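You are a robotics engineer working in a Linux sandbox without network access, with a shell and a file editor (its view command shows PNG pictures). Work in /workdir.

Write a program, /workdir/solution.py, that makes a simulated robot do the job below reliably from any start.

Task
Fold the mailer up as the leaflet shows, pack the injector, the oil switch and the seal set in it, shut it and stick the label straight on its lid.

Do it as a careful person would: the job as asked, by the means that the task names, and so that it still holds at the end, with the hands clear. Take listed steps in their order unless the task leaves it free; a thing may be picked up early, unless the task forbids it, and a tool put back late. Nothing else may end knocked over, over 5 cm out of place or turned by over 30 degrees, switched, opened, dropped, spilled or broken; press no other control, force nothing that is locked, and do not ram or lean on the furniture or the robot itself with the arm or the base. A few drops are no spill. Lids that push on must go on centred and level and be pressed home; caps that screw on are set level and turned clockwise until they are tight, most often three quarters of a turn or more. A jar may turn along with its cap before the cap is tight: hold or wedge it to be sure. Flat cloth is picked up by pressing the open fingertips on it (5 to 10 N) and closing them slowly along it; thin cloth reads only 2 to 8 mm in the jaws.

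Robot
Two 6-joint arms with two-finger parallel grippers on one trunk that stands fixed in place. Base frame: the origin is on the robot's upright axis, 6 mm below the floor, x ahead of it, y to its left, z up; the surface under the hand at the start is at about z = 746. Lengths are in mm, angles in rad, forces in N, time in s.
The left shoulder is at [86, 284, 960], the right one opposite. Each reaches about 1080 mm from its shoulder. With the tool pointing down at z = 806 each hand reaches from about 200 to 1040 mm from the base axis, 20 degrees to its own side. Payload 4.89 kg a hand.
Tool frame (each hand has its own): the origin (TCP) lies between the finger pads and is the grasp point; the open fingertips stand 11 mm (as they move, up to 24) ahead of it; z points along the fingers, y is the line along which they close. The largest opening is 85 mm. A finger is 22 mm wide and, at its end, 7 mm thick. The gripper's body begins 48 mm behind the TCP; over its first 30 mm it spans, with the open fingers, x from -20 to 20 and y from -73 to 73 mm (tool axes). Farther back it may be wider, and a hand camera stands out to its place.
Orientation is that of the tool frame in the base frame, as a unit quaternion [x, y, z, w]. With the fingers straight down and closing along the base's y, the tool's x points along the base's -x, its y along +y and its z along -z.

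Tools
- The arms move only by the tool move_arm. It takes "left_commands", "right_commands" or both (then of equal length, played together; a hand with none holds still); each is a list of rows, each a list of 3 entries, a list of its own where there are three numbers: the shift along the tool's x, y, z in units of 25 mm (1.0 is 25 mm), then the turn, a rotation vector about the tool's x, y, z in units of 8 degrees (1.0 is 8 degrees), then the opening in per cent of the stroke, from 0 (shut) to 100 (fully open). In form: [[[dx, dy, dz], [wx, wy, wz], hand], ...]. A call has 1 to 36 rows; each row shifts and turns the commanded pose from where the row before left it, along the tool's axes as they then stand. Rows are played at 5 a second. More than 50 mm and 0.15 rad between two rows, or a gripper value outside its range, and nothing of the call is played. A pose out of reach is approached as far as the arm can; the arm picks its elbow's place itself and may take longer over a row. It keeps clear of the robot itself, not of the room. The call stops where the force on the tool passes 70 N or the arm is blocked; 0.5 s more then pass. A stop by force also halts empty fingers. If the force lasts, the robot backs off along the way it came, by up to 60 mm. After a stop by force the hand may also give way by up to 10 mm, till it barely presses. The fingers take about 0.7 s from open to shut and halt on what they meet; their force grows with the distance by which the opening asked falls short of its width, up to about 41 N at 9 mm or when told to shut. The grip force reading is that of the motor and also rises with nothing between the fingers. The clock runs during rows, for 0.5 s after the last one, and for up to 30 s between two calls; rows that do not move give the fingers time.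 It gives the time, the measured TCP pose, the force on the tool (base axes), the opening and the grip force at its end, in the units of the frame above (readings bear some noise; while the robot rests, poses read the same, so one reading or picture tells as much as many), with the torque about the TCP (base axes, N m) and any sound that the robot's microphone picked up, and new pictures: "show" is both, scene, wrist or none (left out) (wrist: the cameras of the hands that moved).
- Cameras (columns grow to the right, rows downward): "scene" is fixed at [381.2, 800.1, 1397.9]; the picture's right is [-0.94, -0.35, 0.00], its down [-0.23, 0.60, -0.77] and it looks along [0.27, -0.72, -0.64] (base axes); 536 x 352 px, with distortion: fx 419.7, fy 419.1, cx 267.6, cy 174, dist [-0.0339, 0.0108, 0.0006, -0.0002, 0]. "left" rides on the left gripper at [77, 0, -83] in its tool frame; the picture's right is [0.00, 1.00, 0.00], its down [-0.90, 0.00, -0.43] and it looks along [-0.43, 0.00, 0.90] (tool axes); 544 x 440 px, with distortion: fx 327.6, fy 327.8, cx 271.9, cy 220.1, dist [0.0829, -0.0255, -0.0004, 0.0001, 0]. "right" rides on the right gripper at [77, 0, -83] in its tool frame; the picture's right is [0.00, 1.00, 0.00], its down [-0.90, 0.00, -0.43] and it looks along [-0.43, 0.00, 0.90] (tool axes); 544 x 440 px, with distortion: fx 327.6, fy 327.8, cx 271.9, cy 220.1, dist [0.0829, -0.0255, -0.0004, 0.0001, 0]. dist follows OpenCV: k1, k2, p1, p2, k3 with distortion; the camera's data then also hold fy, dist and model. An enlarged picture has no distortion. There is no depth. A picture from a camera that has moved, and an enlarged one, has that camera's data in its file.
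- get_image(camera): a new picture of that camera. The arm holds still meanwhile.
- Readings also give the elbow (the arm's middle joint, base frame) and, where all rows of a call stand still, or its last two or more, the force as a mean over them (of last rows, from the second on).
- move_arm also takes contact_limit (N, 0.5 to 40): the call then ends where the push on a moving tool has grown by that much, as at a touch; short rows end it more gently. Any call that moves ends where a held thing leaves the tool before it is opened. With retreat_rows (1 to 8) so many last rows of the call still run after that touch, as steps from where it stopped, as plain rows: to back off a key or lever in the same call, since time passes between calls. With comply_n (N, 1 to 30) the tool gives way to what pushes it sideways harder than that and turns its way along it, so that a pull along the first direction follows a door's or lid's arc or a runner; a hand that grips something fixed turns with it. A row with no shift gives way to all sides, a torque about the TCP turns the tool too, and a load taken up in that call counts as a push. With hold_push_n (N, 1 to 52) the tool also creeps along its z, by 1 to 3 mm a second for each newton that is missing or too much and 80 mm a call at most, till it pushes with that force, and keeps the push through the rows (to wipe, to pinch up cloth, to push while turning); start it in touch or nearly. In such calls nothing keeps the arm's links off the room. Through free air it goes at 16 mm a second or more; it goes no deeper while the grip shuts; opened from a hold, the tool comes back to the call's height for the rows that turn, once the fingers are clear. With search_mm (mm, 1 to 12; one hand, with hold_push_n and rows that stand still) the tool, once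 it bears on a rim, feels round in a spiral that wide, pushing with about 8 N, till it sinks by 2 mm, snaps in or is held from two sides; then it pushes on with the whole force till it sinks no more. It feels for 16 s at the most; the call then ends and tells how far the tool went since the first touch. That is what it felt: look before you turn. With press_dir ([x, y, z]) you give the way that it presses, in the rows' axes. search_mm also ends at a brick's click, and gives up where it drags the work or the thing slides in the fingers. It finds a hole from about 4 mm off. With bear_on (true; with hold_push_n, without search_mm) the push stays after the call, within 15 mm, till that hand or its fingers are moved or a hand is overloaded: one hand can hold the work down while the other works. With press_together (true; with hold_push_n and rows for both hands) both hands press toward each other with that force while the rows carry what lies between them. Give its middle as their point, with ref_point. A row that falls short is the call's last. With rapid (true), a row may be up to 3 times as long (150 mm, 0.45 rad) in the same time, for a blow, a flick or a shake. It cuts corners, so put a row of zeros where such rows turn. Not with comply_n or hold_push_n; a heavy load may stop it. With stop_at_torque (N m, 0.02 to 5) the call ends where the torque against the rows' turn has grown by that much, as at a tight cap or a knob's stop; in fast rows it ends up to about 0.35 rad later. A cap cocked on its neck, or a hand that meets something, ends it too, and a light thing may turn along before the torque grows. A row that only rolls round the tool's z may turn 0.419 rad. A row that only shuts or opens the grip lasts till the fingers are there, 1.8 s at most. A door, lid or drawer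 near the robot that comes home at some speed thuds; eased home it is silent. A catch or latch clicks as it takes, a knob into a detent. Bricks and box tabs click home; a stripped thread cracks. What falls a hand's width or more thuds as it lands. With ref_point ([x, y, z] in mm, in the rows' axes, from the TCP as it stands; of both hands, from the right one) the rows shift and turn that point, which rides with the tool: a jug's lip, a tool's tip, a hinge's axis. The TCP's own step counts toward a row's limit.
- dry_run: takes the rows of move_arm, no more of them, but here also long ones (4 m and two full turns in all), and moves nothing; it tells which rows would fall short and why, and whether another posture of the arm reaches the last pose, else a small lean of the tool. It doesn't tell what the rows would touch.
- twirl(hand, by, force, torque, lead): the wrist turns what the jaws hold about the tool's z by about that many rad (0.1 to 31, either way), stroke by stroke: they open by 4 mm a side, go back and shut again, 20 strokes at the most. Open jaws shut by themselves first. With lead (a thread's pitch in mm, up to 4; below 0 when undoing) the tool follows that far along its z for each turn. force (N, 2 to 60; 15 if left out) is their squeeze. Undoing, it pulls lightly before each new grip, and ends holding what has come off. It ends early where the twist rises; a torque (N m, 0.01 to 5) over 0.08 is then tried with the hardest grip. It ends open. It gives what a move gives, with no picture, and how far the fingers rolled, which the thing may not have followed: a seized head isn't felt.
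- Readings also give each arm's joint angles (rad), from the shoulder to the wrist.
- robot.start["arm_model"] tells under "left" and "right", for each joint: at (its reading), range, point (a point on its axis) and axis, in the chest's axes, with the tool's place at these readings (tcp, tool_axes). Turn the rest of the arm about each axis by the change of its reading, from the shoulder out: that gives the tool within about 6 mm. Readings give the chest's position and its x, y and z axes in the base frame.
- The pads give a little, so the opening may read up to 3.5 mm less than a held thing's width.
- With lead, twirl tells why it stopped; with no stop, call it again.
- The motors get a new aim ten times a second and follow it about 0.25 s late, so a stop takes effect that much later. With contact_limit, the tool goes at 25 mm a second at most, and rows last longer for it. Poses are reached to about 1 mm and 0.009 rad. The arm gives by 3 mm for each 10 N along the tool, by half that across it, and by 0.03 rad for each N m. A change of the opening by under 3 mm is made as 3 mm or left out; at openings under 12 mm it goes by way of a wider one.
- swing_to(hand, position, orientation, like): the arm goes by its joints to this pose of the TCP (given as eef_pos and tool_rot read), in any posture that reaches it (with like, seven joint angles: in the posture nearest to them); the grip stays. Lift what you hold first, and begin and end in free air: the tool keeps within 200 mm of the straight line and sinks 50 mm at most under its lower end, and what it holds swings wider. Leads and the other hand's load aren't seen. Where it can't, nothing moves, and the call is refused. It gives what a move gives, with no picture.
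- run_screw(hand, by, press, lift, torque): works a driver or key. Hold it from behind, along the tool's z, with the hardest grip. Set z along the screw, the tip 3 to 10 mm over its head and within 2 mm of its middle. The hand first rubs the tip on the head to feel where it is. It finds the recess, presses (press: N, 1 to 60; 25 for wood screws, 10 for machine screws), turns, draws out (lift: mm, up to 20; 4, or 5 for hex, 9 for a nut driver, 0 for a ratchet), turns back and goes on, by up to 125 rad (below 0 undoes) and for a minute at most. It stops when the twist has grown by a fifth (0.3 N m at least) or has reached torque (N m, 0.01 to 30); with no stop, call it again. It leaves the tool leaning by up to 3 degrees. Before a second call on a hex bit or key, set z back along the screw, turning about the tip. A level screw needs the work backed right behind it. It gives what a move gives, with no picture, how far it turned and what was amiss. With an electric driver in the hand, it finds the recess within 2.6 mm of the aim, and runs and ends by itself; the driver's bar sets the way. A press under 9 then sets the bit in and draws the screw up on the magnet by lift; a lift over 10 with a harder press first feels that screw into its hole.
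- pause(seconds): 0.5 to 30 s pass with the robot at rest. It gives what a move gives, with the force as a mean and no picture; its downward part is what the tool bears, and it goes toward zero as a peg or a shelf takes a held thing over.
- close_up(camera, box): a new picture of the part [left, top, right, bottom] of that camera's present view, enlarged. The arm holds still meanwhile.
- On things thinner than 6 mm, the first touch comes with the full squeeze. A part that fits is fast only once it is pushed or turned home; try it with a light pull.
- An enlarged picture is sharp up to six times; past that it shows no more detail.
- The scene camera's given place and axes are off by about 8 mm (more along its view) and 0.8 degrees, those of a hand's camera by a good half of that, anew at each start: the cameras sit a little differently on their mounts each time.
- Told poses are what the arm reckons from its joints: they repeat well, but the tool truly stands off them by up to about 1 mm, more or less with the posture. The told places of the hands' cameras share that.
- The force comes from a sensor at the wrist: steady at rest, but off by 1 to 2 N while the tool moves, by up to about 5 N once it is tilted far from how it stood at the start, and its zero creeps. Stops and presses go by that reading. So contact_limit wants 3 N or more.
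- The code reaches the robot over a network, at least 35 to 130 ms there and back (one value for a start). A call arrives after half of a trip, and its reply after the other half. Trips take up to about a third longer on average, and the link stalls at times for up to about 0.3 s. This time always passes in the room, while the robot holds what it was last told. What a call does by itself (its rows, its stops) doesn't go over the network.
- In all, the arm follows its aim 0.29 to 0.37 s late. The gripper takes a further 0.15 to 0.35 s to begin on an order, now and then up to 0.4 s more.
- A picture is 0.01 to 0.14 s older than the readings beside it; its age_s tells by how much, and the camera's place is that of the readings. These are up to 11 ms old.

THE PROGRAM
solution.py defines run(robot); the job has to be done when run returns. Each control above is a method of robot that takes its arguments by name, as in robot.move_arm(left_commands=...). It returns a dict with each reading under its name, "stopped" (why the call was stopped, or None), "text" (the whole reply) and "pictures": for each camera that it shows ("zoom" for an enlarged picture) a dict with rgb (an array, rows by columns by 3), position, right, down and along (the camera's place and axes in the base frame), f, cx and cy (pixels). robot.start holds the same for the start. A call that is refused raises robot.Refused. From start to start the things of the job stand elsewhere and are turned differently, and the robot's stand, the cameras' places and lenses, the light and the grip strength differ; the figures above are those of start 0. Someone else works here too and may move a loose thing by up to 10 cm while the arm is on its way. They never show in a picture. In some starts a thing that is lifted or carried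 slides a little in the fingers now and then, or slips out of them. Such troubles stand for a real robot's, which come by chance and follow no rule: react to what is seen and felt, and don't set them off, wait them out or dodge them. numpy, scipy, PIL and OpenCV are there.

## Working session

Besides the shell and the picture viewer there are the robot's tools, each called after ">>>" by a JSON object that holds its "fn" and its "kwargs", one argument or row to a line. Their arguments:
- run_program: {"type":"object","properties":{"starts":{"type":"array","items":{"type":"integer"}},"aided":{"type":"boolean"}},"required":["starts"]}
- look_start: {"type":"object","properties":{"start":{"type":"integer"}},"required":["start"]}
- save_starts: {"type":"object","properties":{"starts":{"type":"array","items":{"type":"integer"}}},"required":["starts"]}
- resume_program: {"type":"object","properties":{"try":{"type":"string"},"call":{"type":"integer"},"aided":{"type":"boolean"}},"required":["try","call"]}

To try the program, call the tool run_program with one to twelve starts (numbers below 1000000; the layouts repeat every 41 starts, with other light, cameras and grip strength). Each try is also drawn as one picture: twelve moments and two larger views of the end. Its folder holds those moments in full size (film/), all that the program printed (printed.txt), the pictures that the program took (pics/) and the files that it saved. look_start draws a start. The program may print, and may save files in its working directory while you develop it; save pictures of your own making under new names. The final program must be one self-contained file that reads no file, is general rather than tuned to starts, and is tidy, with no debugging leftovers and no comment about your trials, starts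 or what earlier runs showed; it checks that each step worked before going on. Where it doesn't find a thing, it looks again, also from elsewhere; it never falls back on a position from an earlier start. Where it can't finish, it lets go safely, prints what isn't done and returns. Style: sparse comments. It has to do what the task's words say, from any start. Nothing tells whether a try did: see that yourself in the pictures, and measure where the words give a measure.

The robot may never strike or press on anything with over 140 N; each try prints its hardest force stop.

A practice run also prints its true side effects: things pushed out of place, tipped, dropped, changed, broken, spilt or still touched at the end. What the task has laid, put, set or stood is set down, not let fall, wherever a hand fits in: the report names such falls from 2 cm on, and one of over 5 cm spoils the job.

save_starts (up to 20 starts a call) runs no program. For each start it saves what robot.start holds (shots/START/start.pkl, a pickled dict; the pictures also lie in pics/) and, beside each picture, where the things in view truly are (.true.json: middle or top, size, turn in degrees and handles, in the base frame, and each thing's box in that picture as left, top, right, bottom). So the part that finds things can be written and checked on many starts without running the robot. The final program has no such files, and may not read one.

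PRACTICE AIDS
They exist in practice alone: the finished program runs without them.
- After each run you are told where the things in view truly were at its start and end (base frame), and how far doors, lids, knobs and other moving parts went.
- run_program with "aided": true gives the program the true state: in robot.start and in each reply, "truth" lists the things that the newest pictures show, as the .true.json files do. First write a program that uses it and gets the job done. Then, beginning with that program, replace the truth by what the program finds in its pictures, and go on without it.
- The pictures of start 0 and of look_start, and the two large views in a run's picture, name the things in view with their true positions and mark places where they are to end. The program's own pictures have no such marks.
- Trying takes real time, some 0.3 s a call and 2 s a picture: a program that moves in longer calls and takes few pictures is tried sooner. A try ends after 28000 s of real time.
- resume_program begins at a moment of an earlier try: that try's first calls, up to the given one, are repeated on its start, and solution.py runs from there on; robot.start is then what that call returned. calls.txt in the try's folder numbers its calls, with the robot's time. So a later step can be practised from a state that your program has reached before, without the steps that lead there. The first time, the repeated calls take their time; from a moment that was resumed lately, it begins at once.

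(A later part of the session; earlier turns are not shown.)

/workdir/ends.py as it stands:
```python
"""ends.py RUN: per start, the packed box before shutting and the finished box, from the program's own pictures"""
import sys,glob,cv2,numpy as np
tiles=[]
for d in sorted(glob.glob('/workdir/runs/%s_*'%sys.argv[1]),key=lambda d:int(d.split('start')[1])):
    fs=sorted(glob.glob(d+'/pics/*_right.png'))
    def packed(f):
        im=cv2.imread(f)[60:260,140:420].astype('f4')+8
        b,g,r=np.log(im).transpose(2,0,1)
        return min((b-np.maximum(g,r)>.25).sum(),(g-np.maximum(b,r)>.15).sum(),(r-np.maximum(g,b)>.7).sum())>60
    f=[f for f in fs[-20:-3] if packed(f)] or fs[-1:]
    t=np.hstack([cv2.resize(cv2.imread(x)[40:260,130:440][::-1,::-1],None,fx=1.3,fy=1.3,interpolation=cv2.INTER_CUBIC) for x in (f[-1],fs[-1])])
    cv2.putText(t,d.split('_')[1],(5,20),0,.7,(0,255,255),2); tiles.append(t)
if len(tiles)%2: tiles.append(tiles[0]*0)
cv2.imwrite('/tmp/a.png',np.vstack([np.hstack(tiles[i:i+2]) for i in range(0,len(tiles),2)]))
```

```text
truly, at the start (base frame, mm): mailer middle [588.0, 9.0, 747.0], turned -98.0 degrees; injector middle [722.0, 317.0, 757.0], turned -158.0 degrees; mailer inside top [592.0, 8.0, 749.0], turned -98.0 degrees; oil switch middle [717.0, 448.0, 762.0], turned -137.0 degrees; seal set middle [603.0, 366.0, 757.0], turned -3.0 degrees; label middle [644.0, -370.0, 821.0], turned -100.0 degrees; mailer right wall top middle [565.0, -157.0, 747.0], turned to 0.0 degrees (shut 90.0, open 0.0); mailer right inner wall middle [560.0, -190.0, 747.0], turned to 0.0 degrees (shut 90.0, open 0.0); mailer right outer wall middle [570.0, -124.0, 747.0], turned to 0.0 degrees (shut 90.0, open 0.0); mailer right front ear middle [481.0, -104.0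, 747.0], turned to -0.0 degrees (shut 90.0, open 0.0); mailer right back ear middle [660.0, -130.0, 747.0], turned to 0.0 degrees (shut 90.0, open 0.0); mailer front wall middle [498.0, 22.0, 747.0], turned to 0.0 degrees (shut 90.0, open 0.0); mailer back wall middle [680.0, -4.0, 747.0], turned to -0.0 degrees (shut 90.0, open 0.0); label feeder middle [681.0, -376.0, 783.0], turned -100.0 degrees; mailer left inner wall middle [617.0, 208.0, 747.0], turned to 0.0 degrees (shut 90.0, open 0.0); mailer right lid wing middle [754.0, -130.0, 747.0], turned to 0.0 degrees (shut 90.0, open 0.0)
truly, at the end (base frame, mm): label middle [627.0, -50.0, 808.0], turned -89.0 degrees; mailer left wall top middle [623.0, 72.0, 808.0], turned to 93.4 degrees (shut 90.0, open 0.0); mailer right wall top middle [626.0, -128.0, 808.0], turned to 88.2 degrees (shut 90.0, open 0.0); mailer left lid wing middle [624.0, 63.0, 783.0], turned to 93.3 degrees (shut 90.0, open 0.0); mailer left outer wall middle [623.0, 76.0, 778.0], turned to 89.6 degrees (shut 90.0, open 0.0); mailer right lid wing middle [626.0, -119.0, 783.0], turned to 91.6 degrees (shut 90.0, open 0.0); mailer right outer wall middle [626.0, -131.0, 778.0], turned to 89.6 degrees (shut 90.0, open 0.0); mailer left inner wall middle [623.0, 68.0, 778.0], turned to 85.9 degrees (shut 90.0, open 0.0); mailer right inner wall middle [626.0, -124.0, 778.0], turned to 91.2 degrees (shut 90.0, open 0.0); mailer lid middle [625.0, -28.0, 806.0], turned to 91.5 degrees (shut 90.0, open 0.0); label feeder middle [681.0, -376.0, 783.0], turned -100.0 degrees; mailer front wall middle [563.0, -29.0, 777.0], turned to 89.4 degrees (shut 90.0, open 0.0); mailer tuck flap middle [566.0, -29.0, 776.0], turned to 88.1 degrees (shut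 90.0, open 0.0); mailer back wall middle [686.0, -27.0, 778.0], turned to 90.7 degrees (shut 90.0, open 0.0)
truly, parts that move: mailer right wall top turns from 90 (shut) to 0 (open) degrees: 0 at the start, -0.5 to 93.7 on the way, 88.2 at the end; mailer right inner wall turns from 90 (shut) to 0 (open) degrees: 0 at the start, 0 to 120.9 on the way, 91.2 at the end; mailer right outer wall turns from 90 (shut) to 0 (open) degrees: 0 at the start, 0 to 90.5 on the way, 89.6 at the end; mailer right front ear turns from 90 (shut) to 0 (open) degrees: -0 at the start, -27.9 to 151.6 on the way, 89.5 at the end; mailer right back ear turns from 90 (shut) to 0 (open) degrees: 0 at the start, -19.7 to 153.1 on the way, 89.5 at the end; mailer front wall turns from 90 (shut) to 0 (open) degrees: 0 at the start, -0.1 to 146.5 on the way, 89.4 at the end; mailer back wall turns from 90 (shut) to 0 (open) degrees: -0 at the start, -0.6 to 144.8 on the way, 90.7 at the end; mailer left inner wall turns from 90 (shut) to 0 (open) degrees: 0 at the start, 0 to 110 on the way, 85.9 at the end
The mailer is folded, packed, shut and labelled.

start 430: the program ran to its end; ended at 736 s after 337 calls; force stops 0; side effects: none; picture: runs/078_start430/film.png
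truly, at the start (base frame, mm): mailer middle [735.0, -208.0, 740.0], turned 24.0 degrees; injector middle [807.0, 240.0, 750.0], turned -31.0 degrees; mailer inside top [734.0, -204.0, 742.0], turned 24.0 degrees; oil switch middle [857.0, 139.0, 755.0], turned -10.0 degrees; seal set middle [666.0, 182.0, 750.0], turned 68.0 degrees; label middle [827.0, -462.0, 814.0], turned -87.0 degrees; mailer left inner wall middle [552.0, -290.0, 740.0], turned to 0.0 degrees (shut 90.0, open 0.0); mailer left wall top middle [582.0, -276.0, 740.0], turned to 0.0 degrees (shut 90.0, open 0.0); mailer left outer wall middle [613.0, -262.0, 740.0], turned to 0.0 degrees (shut 90.0, open 0.0); mailer left front ear middle [656.0, -342.0, 740.0], turned to -0.0 degrees (shut 90.0, open 0.0); mailer tuck flap middle [625.0, 38.0, 740.0], turned to -0.0 degrees (shut 90.0, open 0.0); mailer left back ear middle [582.0, -177.0, 740.0], turned to 0.0 degrees (shut 90.0, open 0.0); mailer lid middle [661.0, -41.0, 740.0], turned to -0.0 degrees (shut 90.0, open 0.0); mailer left lid wing middle [556.0, -87.0, 740.0], turned to 0.0 degrees (shut 90.0, open 0.0); mailer front wall middle [773.0, -291.0, 740.0], turned to 0.0 degrees (shut 90.0, open 0.0); mailer right lid wing middle [765.0, 7.0, 740.0], turned to 0.0 degrees (shut 90.0, open 0.0)
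truly, at the end (base frame, mm): label middle [631.0, -58.0, 801.0], turned -96.0 degrees; mailer right wall top middle [618.0, -137.0, 802.0], turned to 87.5 degrees (shut 90.0, open 0.0); mailer left wall top middle [640.0, 62.0, 801.0], turned to 93.3 degrees (shut 90.0, open 0.0); mailer left lid wing middle [640.0, 53.0, 776.0], turned to 91.7 degrees (shut 90.0, open 0.0); mailer right lid wing middle [620.0, -127.0, 776.0], turned to 93.4 degrees (shut 90.0, open 0.0); mailer left outer wall middle [640.0, 66.0, 771.0], turned to 89.6 degrees (shut 90.0, open 0.0); mailer right outer wall middle [618.0, -140.0, 771.0], turned to 89.6 degrees (shut 90.0, open 0.0); mailer right inner wall middle [618.0, -133.0, 772.0], turned to 91.8 degrees (shut 90.0, open 0.0); mailer left inner wall middle [640.0, 59.0, 771.0], turned to 86.0 degrees (shut 90.0, open 0.0); mailer lid middle [630.0, -37.0, 799.0], turned to 91.5 degrees (shut 90.0, open 0.0); mailer front wall middle [568.0, -30.0, 771.0], turned to 89.5 degrees (shut 90.0, open 0.0); mailer tuck flap middle [571.0, -31.0, 770.0], turned to 88.1 degrees (shut 90.0, open 0.0); mailer back wall middle [690.0, -44.0, 771.0], turned to 90.7 degrees (shut 90.0, open 0.0); label feeder middle [864.0, -460.0, 776.0], turned -87.0 degrees
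truly, parts that move: mailer left inner wall turns from 90 (shut) to 0 (open) degrees: 0 at the start, 0 to 109.4 on the way, 86 at the end; mailer left wall top turns from 90 (shut) to 0 (open) degrees: 0 at the start, 0 to 98.7 on the way, 93.3 at the end; mailer left outer wall turns from 90 (shut) to 0 (open) degrees: 0 at the start, 0 to 90.4 on the way, 89.6 at the end; mailer left front ear turns from 90 (shut) to 0 (open) degrees: -0 at the start, -23.7 to 154.4 on the way, 89.5 at the end; mailer tuck flap turns from 90 (shut) to 0 (open) degrees: -0 at the start, -0 to 120.2 on the way, 88.1 at the end; mailer left back ear turns from 90 (shut) to 0 (open) degrees: 0 at the start, -25.3 to 154 on the way, 89.6 at the end; mailer lid turns from 90 (shut) to 0 (open) degrees: -0 at the start, -2.5 to 91.5 on the way, 91.5 at the end; mailer left lid wing turns from 90 (shut) to 0 (open) degrees: 0 at the start, -0.4 to 156.3 on the way, 91.7 at the end
The mailer is folded, packed, shut and labelled.

start 431: the program ran to its end; ended at 662 s after 306 calls; force stops 0; side effects: none; picture: runs/078_start431/film.png
truly, at the start (base frame, mm): mailer middle [715.0, 86.0, 740.0], turned -105.0 degrees; injector middle [881.0, 350.0, 749.0], turned -52.0 degrees; mailer inside top [718.0, 85.0, 741.0], turned -105.0 degrees; oil switch middle [975.0, 455.0, 754.0], turned 34.0 degrees; seal set middle [660.0, 366.0, 749.0], turned -56.0 degrees; label middle [801.0, -289.0, 813.0], turned -69.0 degrees; mailer right inner wall middle [662.0, -108.0, 740.0], turned to 0.0 degrees (shut 90.0, open 0.0); mailer right front ear middle [594.0, -13.0, 740.0], turned to -0.0 degrees (shut 90.0, open 0.0); mailer right wall top middle [671.0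, -76.0, 740.0], turned to 0.0 degrees (shut 90.0, open 0.0); mailer left front ear middle [660.0, 233.0, 740.0], turned to -0.0 degrees (shut 90.0, open 0.0); mailer right outer wall middle [680.0, -43.0, 740.0], turned to 0.0 degrees (shut 90.0, open 0.0); mailer left inner wall middle [767.0, 281.0, 740.0], turned to 0.0 degrees (shut 90.0, open 0.0); mailer left wall top middle [758.0, 249.0, 740.0], turned to 0.0 degrees (shut 90.0, open 0.0); mailer left outer wall middle [749.0, 216.0, 740.0], turned to 0.0 degrees (shut 90.0, open 0.0); mailer right back ear middle [769.0, -60.0, 740.0], turned to 0.0 degrees (shut 90.0, open 0.0); mailer front wall middle [626.0, 110.0, 740.0], turned to 0.0 degrees (shut 90.0, open 0.0)
truly, at the end (base frame, mm): label middle [697.0, -11.0, 800.0], turned -84.0 degrees; mailer right wall top middle [701.0, -90.0, 801.0], turned to 86.3 degrees (shut 90.0, open 0.0); mailer left wall top middle [682.0, 110.0, 801.0], turned to 92.9 degrees (shut 90.0, open 0.0); mailer right lid wing middle [701.0, -80.0, 776.0], turned to 92.7 degrees (shut 90.0, open 0.0); mailer right outer wall middle [701.0, -93.0, 770.0], turned to 89.6 degrees (shut 90.0, open 0.0); mailer left lid wing middle [683.0, 101.0, 776.0], turned to 93.0 degrees (shut 90.0, open 0.0); mailer left outer wall middle [682.0, 113.0, 770.0], turned to 89.6 degrees (shut 90.0, open 0.0); mailer right inner wall middle [701.0, -86.0, 771.0], turned to 93.0 degrees (shut 90.0, open 0.0); mailer left inner wall middle [682.0, 106.0, 770.0], turned to 86.4 degrees (shut 90.0, open 0.0); mailer lid middle [692.0, 10.0, 798.0], turned to 91.5 degrees (shut 90.0, open 0.0); label feeder middle [836.0, -276.0, 776.0], turned -69.0 degrees; mailer front wall middle [630.0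, 4.0, 770.0], turned to 89.5 degrees (shut 90.0, open 0.0); mailer tuck flap middle [633.0, 4.0, 769.0], turned to 88.1 degrees (shut 90.0, open 0.0); mailer back wall middle [752.0, 16.0, 770.0], turned to 90.7 degrees (shut 90.0, open 0.0)
truly, parts that move: mailer right inner wall turns from 90 (shut) to 0 (open) degrees: 0 at the start, 0 to 122.1 on the way, 93 at the end; mailer right front ear turns from 90 (shut) to 0 (open) degrees: -0 at the start, -17.3 to 153.7 on the way, 89.5 at the end; mailer right wall top turns from 90 (shut) to 0 (open) degrees: 0 at the start, -0.5 to 92 on the way, 86.3 at the end; mailer left front ear turns from 90 (shut) to 0 (open) degrees: -0 at the start, -17.3 to 152.9 on the way, 89.5 at the end; mailer right outer wall turns from 90 (shut) to 0 (open) degrees: 0 at the start, 0 to 90.4 on the way, 89.6 at the end; mailer left inner wall turns from 90 (shut) to 0 (open) degrees: 0 at the start, 0 to 110.3 on the way, 86.4 at the end; mailer left wall top turns from 90 (shut) to 0 (open) degrees: 0 at the start, 0 to 98.4 on the way, 92.9 at the end; mailer left outer wall turns from 90 (shut) to 0 (open) degrees: 0 at the start, 0 to 90.4 on the way, 89.6 at the end
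The mailer is folded, packed, shut and labelled.

start 432: the program ran to its end; ended at 660 s after 297 calls; force stops 0; side effects: none; picture: runs/078_start432/film.png
truly, at the start (base frame, mm): mailer middle [738.0, 9.0, 735.0], turned -105.0 degrees; injector middle [868.0, 443.0, 744.0], turned 168.0 degrees; mailer inside top [742.0, 8.0, 736.0], turned -105.0 degrees; oil switch middle [875.0, 300.0, 749.0], turned -112.0 degrees; seal set middle [625.0, 423.0, 744.0], turned 42.0 degrees; label middle [852.0, -276.0, 808.0], turned -121.0 degrees; mailer right inner wall middle [688.0, -186.0, 735.0], turned to 0.0 degrees (shut 90.0, open 0.0); mailer right wall top middle [696.0, -154.0, 735.0], turned to 0.0 degrees (shut 90.0, open 0.0); mailer right outer wall middle [705.0, -121.0, 735.0], turned to 0.0 degrees (shut 90.0, open 0.0); label feeder middle [883.0, -295.0, 771.0], turned -121.0 degrees; mailer right back ear middle [794.0, -137.0, 735.0], turned to 0.0 degrees (shut 90.0, open 0.0); mailer right front ear middle [618.0, -92.0, 735.0], turned to -0.0 degrees (shut 90.0, open 0.0); mailer right lid wing middle [887.0, -148.0, 735.0], turned to 0.0 degrees (shut 90.0, open 0.0); mailer back wall middle [827.0, -14.0, 735.0], turned to -0.0 degrees (shut 90.0, open 0.0); mailer front wall middle [649.0, 32.0, 735.0], turned to 0.0 degrees (shut 90.0, open 0.0); mailer lid middle [915.0, -37.0, 735.0], turned to -0.0 degrees (shut 90.0, open 0.0)
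truly, at the end (base frame, mm): mailer middle [650.0, -23.0, 735.0], turned -85.0 degrees; label middle [655.0, -43.0, 795.0], turned -85.0 degrees; mailer left wall top middle [640.0, 76.0, 795.0], turned to 92.8 degrees (shut 90.0, open 0.0); mailer right wall top middle [659.0, -123.0, 796.0], turned to 85.7 degrees (shut 90.0, open 0.0); mailer left lid wing middle [642.0, 68.0, 771.0], turned to 91.9 degrees (shut 90.0, open 0.0); mailer right lid wing middle [658.0, -114.0, 771.0], turned to 92.1 degrees (shut 90.0, open 0.0); mailer left outer wall middle [640.0, 80.0, 765.0], turned to 89.6 degrees (shut 90.0, open 0.0); mailer right outer wall middle [659.0, -126.0, 765.0], turned to 89.6 degrees (shut 90.0, open 0.0); mailer left inner wall middle [641.0, 73.0, 765.0], turned to 86.5 degrees (shut 90.0, open 0.0); mailer right inner wall middle [658.0, -119.0, 766.0], turned to 93.6 degrees (shut 90.0, open 0.0); mailer lid middle [650.0, -23.0, 793.0], turned to 91.5 degrees (shut 90.0, open 0.0); mailer front wall middle [588.0, -29.0, 765.0], turned to 89.5 degrees (shut 90.0, open 0.0); mailer tuck flap middle [591.0, -29.0, 764.0], turned to 88.1 degrees (shut 90.0, open 0.0); mailer back wall middle [710.0, -18.0, 765.0], turned to 90.7 degrees (shut 90.0, open 0.0); label feeder middle [883.0, -295.0, 771.0], turned -121.0 degrees
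truly, parts that move: mailer right inner wall turns from 90 (shut) to 0 (open) degrees: 0 at the start, 0 to 118.7 on the way, 93.6 at the end; mailer right wall top turns from 90 (shut) to 0 (open) degrees: 0 at the start, -0.6 to 91 on the way, 85.7 at the end; mailer right outer wall turns from 90 (shut) to 0 (open) degrees: 0 at the start, 0 to 90.9 on the way, 89.6 at the end; mailer right back ear turns from 90 (shut) to 0 (open) degrees: 0 at the start, -24.7 to 153 on the way, 89.5 at the end; mailer right front ear turns from 90 (shut) to 0 (open) degrees: -0 at the start, -21.6 to 152.9 on the way, 89.5 at the end; mailer right lid wing turns from 90 (shut) to 0 (open) degrees: 0 at the start, 0 to 156.3 on the way, 92.1 at the end; mailer back wall turns from 90 (shut) to 0 (open) degrees: -0 at the start, -0.7 to 146.6 on the way, 90.7 at the end; mailer front wall turns from 90 (shut) to 0 (open) degrees: 0 at the start, -0.2 to 144.1 on the way, 89.5 at the end
The mailer is folded, packed, shut and labelled.

start 433: the program ran to its end; ended at 701 s after 308 calls; force stops 0; side effects: none; picture: runs/078_start433/film.png
truly, at the start (base frame, mm): mailer middle [700.0, -165.0, 749.0], turned -77.0 degrees; injector middle [893.0, 315.0, 758.0], turned -51.0 degrees; mailer inside top [704.0, -164.0, 750.0], turned -77.0 degrees; oil switch middle [945.0, 70.0, 763.0], turned -107.0 degrees; seal set middle [679.0, 297.0, 758.0], turned 21.0 degrees; label middle [862.0, -501.0, 822.0], turned -65.0 degrees; mailer front wall middle [611.0, -186.0, 749.0], turned to 0.0 degrees (shut 90.0, open 0.0); mailer right front ear middle [641.0, -310.0, 749.0], turned to -0.0 degrees (shut 90.0, open 0.0); mailer right outer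 wall middle [730.0, -296.0, 749.0], turned to 0.0 degrees (shut 90.0, open 0.0); mailer left front ear middle [583.0, -62.0, 749.0], turned to -0.0 degrees (shut 90.0, open 0.0); mailer right wall top middle [738.0, -329.0, 749.0], turned to 0.0 degrees (shut 90.0, open 0.0); mailer right inner wall middle [746.0, -361.0, 749.0], turned to 0.0 degrees (shut 90.0, open 0.0); mailer left outer wall middle [669.0, -35.0, 749.0], turned to 0.0 degrees (shut 90.0, open 0.0); mailer back wall middle [790.0, -144.0, 749.0], turned to -0.0 degrees (shut 90.0, open 0.0); mailer right back ear middle [817.0, -268.0, 749.0], turned to 0.0 degrees (shut 90.0, open 0.0); mailer left wall top middle [662.0, -2.0, 749.0], turned to 0.0 degrees (shut 90.0, open 0.0)
truly, at the end (base frame, mm): label middle [659.0, -55.0, 809.0], turned -93.0 degrees; mailer right wall top middle [652.0, -135.0, 810.0], turned to 85.2 degrees (shut 90.0, open 0.0); mailer left wall top middle [664.0, 65.0, 809.0], turned to 92.8 degrees (shut 90.0, open 0.0); mailer right lid wing middle [653.0, -126.0, 785.0], turned to 92.1 degrees (shut 90.0, open 0.0); mailer right outer wall middle [651.0, -139.0, 779.0], turned to 89.6 degrees (shut 90.0, open 0.0); mailer left lid wing middle [664.0, 55.0, 785.0], turned to 93.0 degrees (shut 90.0, open 0.0); mailer right inner wall middle [652.0, -131.0, 780.0], turned to 94.1 degrees (shut 90.0, open 0.0); mailer left outer wall middle [664.0, 68.0, 779.0], turned to 89.6 degrees (shut 90.0, open 0.0); mailer left inner wall middle [664.0, 61.0, 779.0], turned to 86.5 degrees (shut 90.0, open 0.0); mailer lid middle [659.0, -35.0, 807.0], turned to 91.5 degrees (shut 90.0, open 0.0); mailer front wall middle [596.0, -31.0, 779.0], turned to 89.5 degrees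 (shut 90.0, open 0.0); mailer tuck flap middle [599.0, -32.0, 778.0], turned to 88.1 degrees (shut 90.0, open 0.0); mailer back wall middle [719.0, -39.0, 779.0], turned to 90.7 degrees (shut 90.0, open 0.0)
truly, parts that move: mailer front wall turns from 90 (shut) to 0 (open) degrees: 0 at the start, -0.1 to 144.9 on the way, 89.5 at the end; mailer right front ear turns from 90 (shut) to 0 (open) degrees: -0 at the start, -23.9 to 152.8 on the way, 89.5 at the end; mailer right outer wall turns from 90 (shut) to 0 (open) degrees: 0 at the start, 0 to 91 on the way, 89.6 at the end; mailer left front ear turns from 90 (shut) to 0 (open) degrees: -0 at the start, -23.9 to 155 on the way, 89.5 at the end; mailer right wall top turns from 90 (shut) to 0 (open) degrees: 0 at the start, -0.5 to 91.3 on the way, 85.2 at the end; mailer right inner wall turns from 90 (shut) to 0 (open) degrees: 0 at the start, 0 to 119.7 on the way, 94.1 at the end; mailer left outer wall turns from 90 (shut) to 0 (open) degrees: 0 at the start, 0 to 90.4 on the way, 89.6 at the end; mailer back wall turns from 90 (shut) to 0 (open) degrees: -0 at the start, -0.5 to 144.7 on the way, 90.7 at the end
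The mailer is folded, packed, shut and labelled.

start 434: the program ran to its end; ended at 661 s after 297 calls; force stops 0; side effects: none; picture: runs/078_start434/film.png
truly, at the start (base frame, mm): mailer middle [664.0, -14.0, 747.0], turned -66.0 degrees; injector middle [672.0, 353.0, 757.0], turned 44.0 degrees; mailer inside top [668.0, -12.0, 749.0], turned -66.0 degrees; oil switch middle [690.0, 227.0, 762.0], turned 58.0 degrees; seal set middle [790.0, 353.0, 757.0], turned -109.0 degrees; label middle [692.0, -409.0, 821.0], turned -74.0 degrees; mailer right inner wall middle [745.0, -198.0, 747.0], turned to 0.0 degrees (shut 90.0, open 0.0); label feeder middle [727.0, -398.0, 783.0], turned -74.0 degrees; mailer right wall top middle [732.0, -167.0, 747.0], turned to 0.0 degrees (shut 90.0, open 0.0); mailer right front ear middle [632.0, -167.0, 747.0], turned to -0.0 degrees (shut 90.0, open 0.0); mailer right outer wall middle [718.0, -136.0, 747.0], turned to 0.0 degrees (shut 90.0, open 0.0); mailer left inner wall middle [583.0, 170.0, 747.0], turned to 0.0 degrees (shut 90.0, open 0.0); mailer right back ear middle [798.0, -94.0, 747.0], turned to 0.0 degrees (shut 90.0, open 0.0); mailer left wall top middle [596.0, 140.0, 747.0], turned to 0.0 degrees (shut 90.0, open 0.0); mailer left outer wall middle [610.0, 109.0, 747.0], turned to 0.0 degrees (shut 90.0, open 0.0); mailer left back ear middle [696.0, 139.0, 747.0], turned to 0.0 degrees (shut 90.0, open 0.0)
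truly, at the end (base frame, mm): label middle [620.0, -66.0, 808.0], turned -94.0 degrees; mailer left wall top middle [626.0, 55.0, 808.0], turned to 93.3 degrees (shut 90.0, open 0.0); mailer right wall top middle [610.0, -145.0, 808.0], turned to 88.3 degrees (shut 90.0, open 0.0); mailer left lid wing middle [626.0, 46.0, 783.0], turned to 91.4 degrees (shut 90.0, open 0.0); mailer right lid wing middle [611.0, -136.0, 783.0], turned to 92.1 degrees (shut 90.0, open 0.0); mailer left outer wall middle [626.0, 58.0, 778.0], turned to 89.6 degrees (shut 90.0, open 0.0); mailer right outer wall middle [610.0, -148.0, 778.0], turned to 89.6 degrees (shut 90.0, open 0.0); mailer right inner wall middle [610.0, -141.0, 778.0], turned to 91.0 degrees (shut 90.0, open 0.0); mailer left inner wall middle [625.0, 51.0, 778.0], turned to 86.1 degrees (shut 90.0, open 0.0); mailer lid middle [619.0, -45.0, 806.0], turned to 91.5 degrees (shut 90.0, open 0.0); mailer front wall middle [556.0, -40.0, 777.0], turned to 89.5 degrees (shut 90.0, open 0.0); mailer tuck flap middle [559.0, -40.0, 776.0], turned to 88.1 degrees (shut 90.0, open 0.0); mailer back wall middle [679.0, -50.0, 778.0], turned to 90.7 degrees (shut 90.0, open 0.0); label feeder middle [727.0, -398.0, 783.0], turned -74.0 degrees
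truly, parts that move: mailer right inner wall turns from 90 (shut) to 0 (open) degrees: 0 at the start, 0 to 118.4 on the way, 91 at the end; mailer right wall top turns from 90 (shut) to 0 (open) degrees: 0 at the start, -0.5 to 94.2 on the way, 88.3 at the end; mailer right front ear turns from 90 (shut) to 0 (open) degrees: -0 at the start, -22.8 to 152.3 on the way, 89.5 at the end; mailer right outer wall turns from 90 (shut) to 0 (open) degrees: 0 at the start, 0 to 90.4 on the way, 89.6 at the end; mailer left inner wall turns from 90 (shut) to 0 (open) degrees: 0 at the start, 0 to 109.5 on the way, 86.1 at the end; mailer right back ear turns from 90 (shut) to 0 (open) degrees: 0 at the start, -24.4 to 153.5 on the way, 89.5 at the end; mailer left wall top turns from 90 (shut) to 0 (open) degrees: 0 at the start, 0 to 99.2 on the way, 93.3 at the end; mailer left outer wall turns from 90 (shut) to 0 (open) degrees: 0 at the start, 0 to 90.4 on the way, 89.6 at the end
The mailer is folded, packed, shut and labelled.
```

```bash
cd /workdir && python3 ends.py 078
```

```text
(no output)
```

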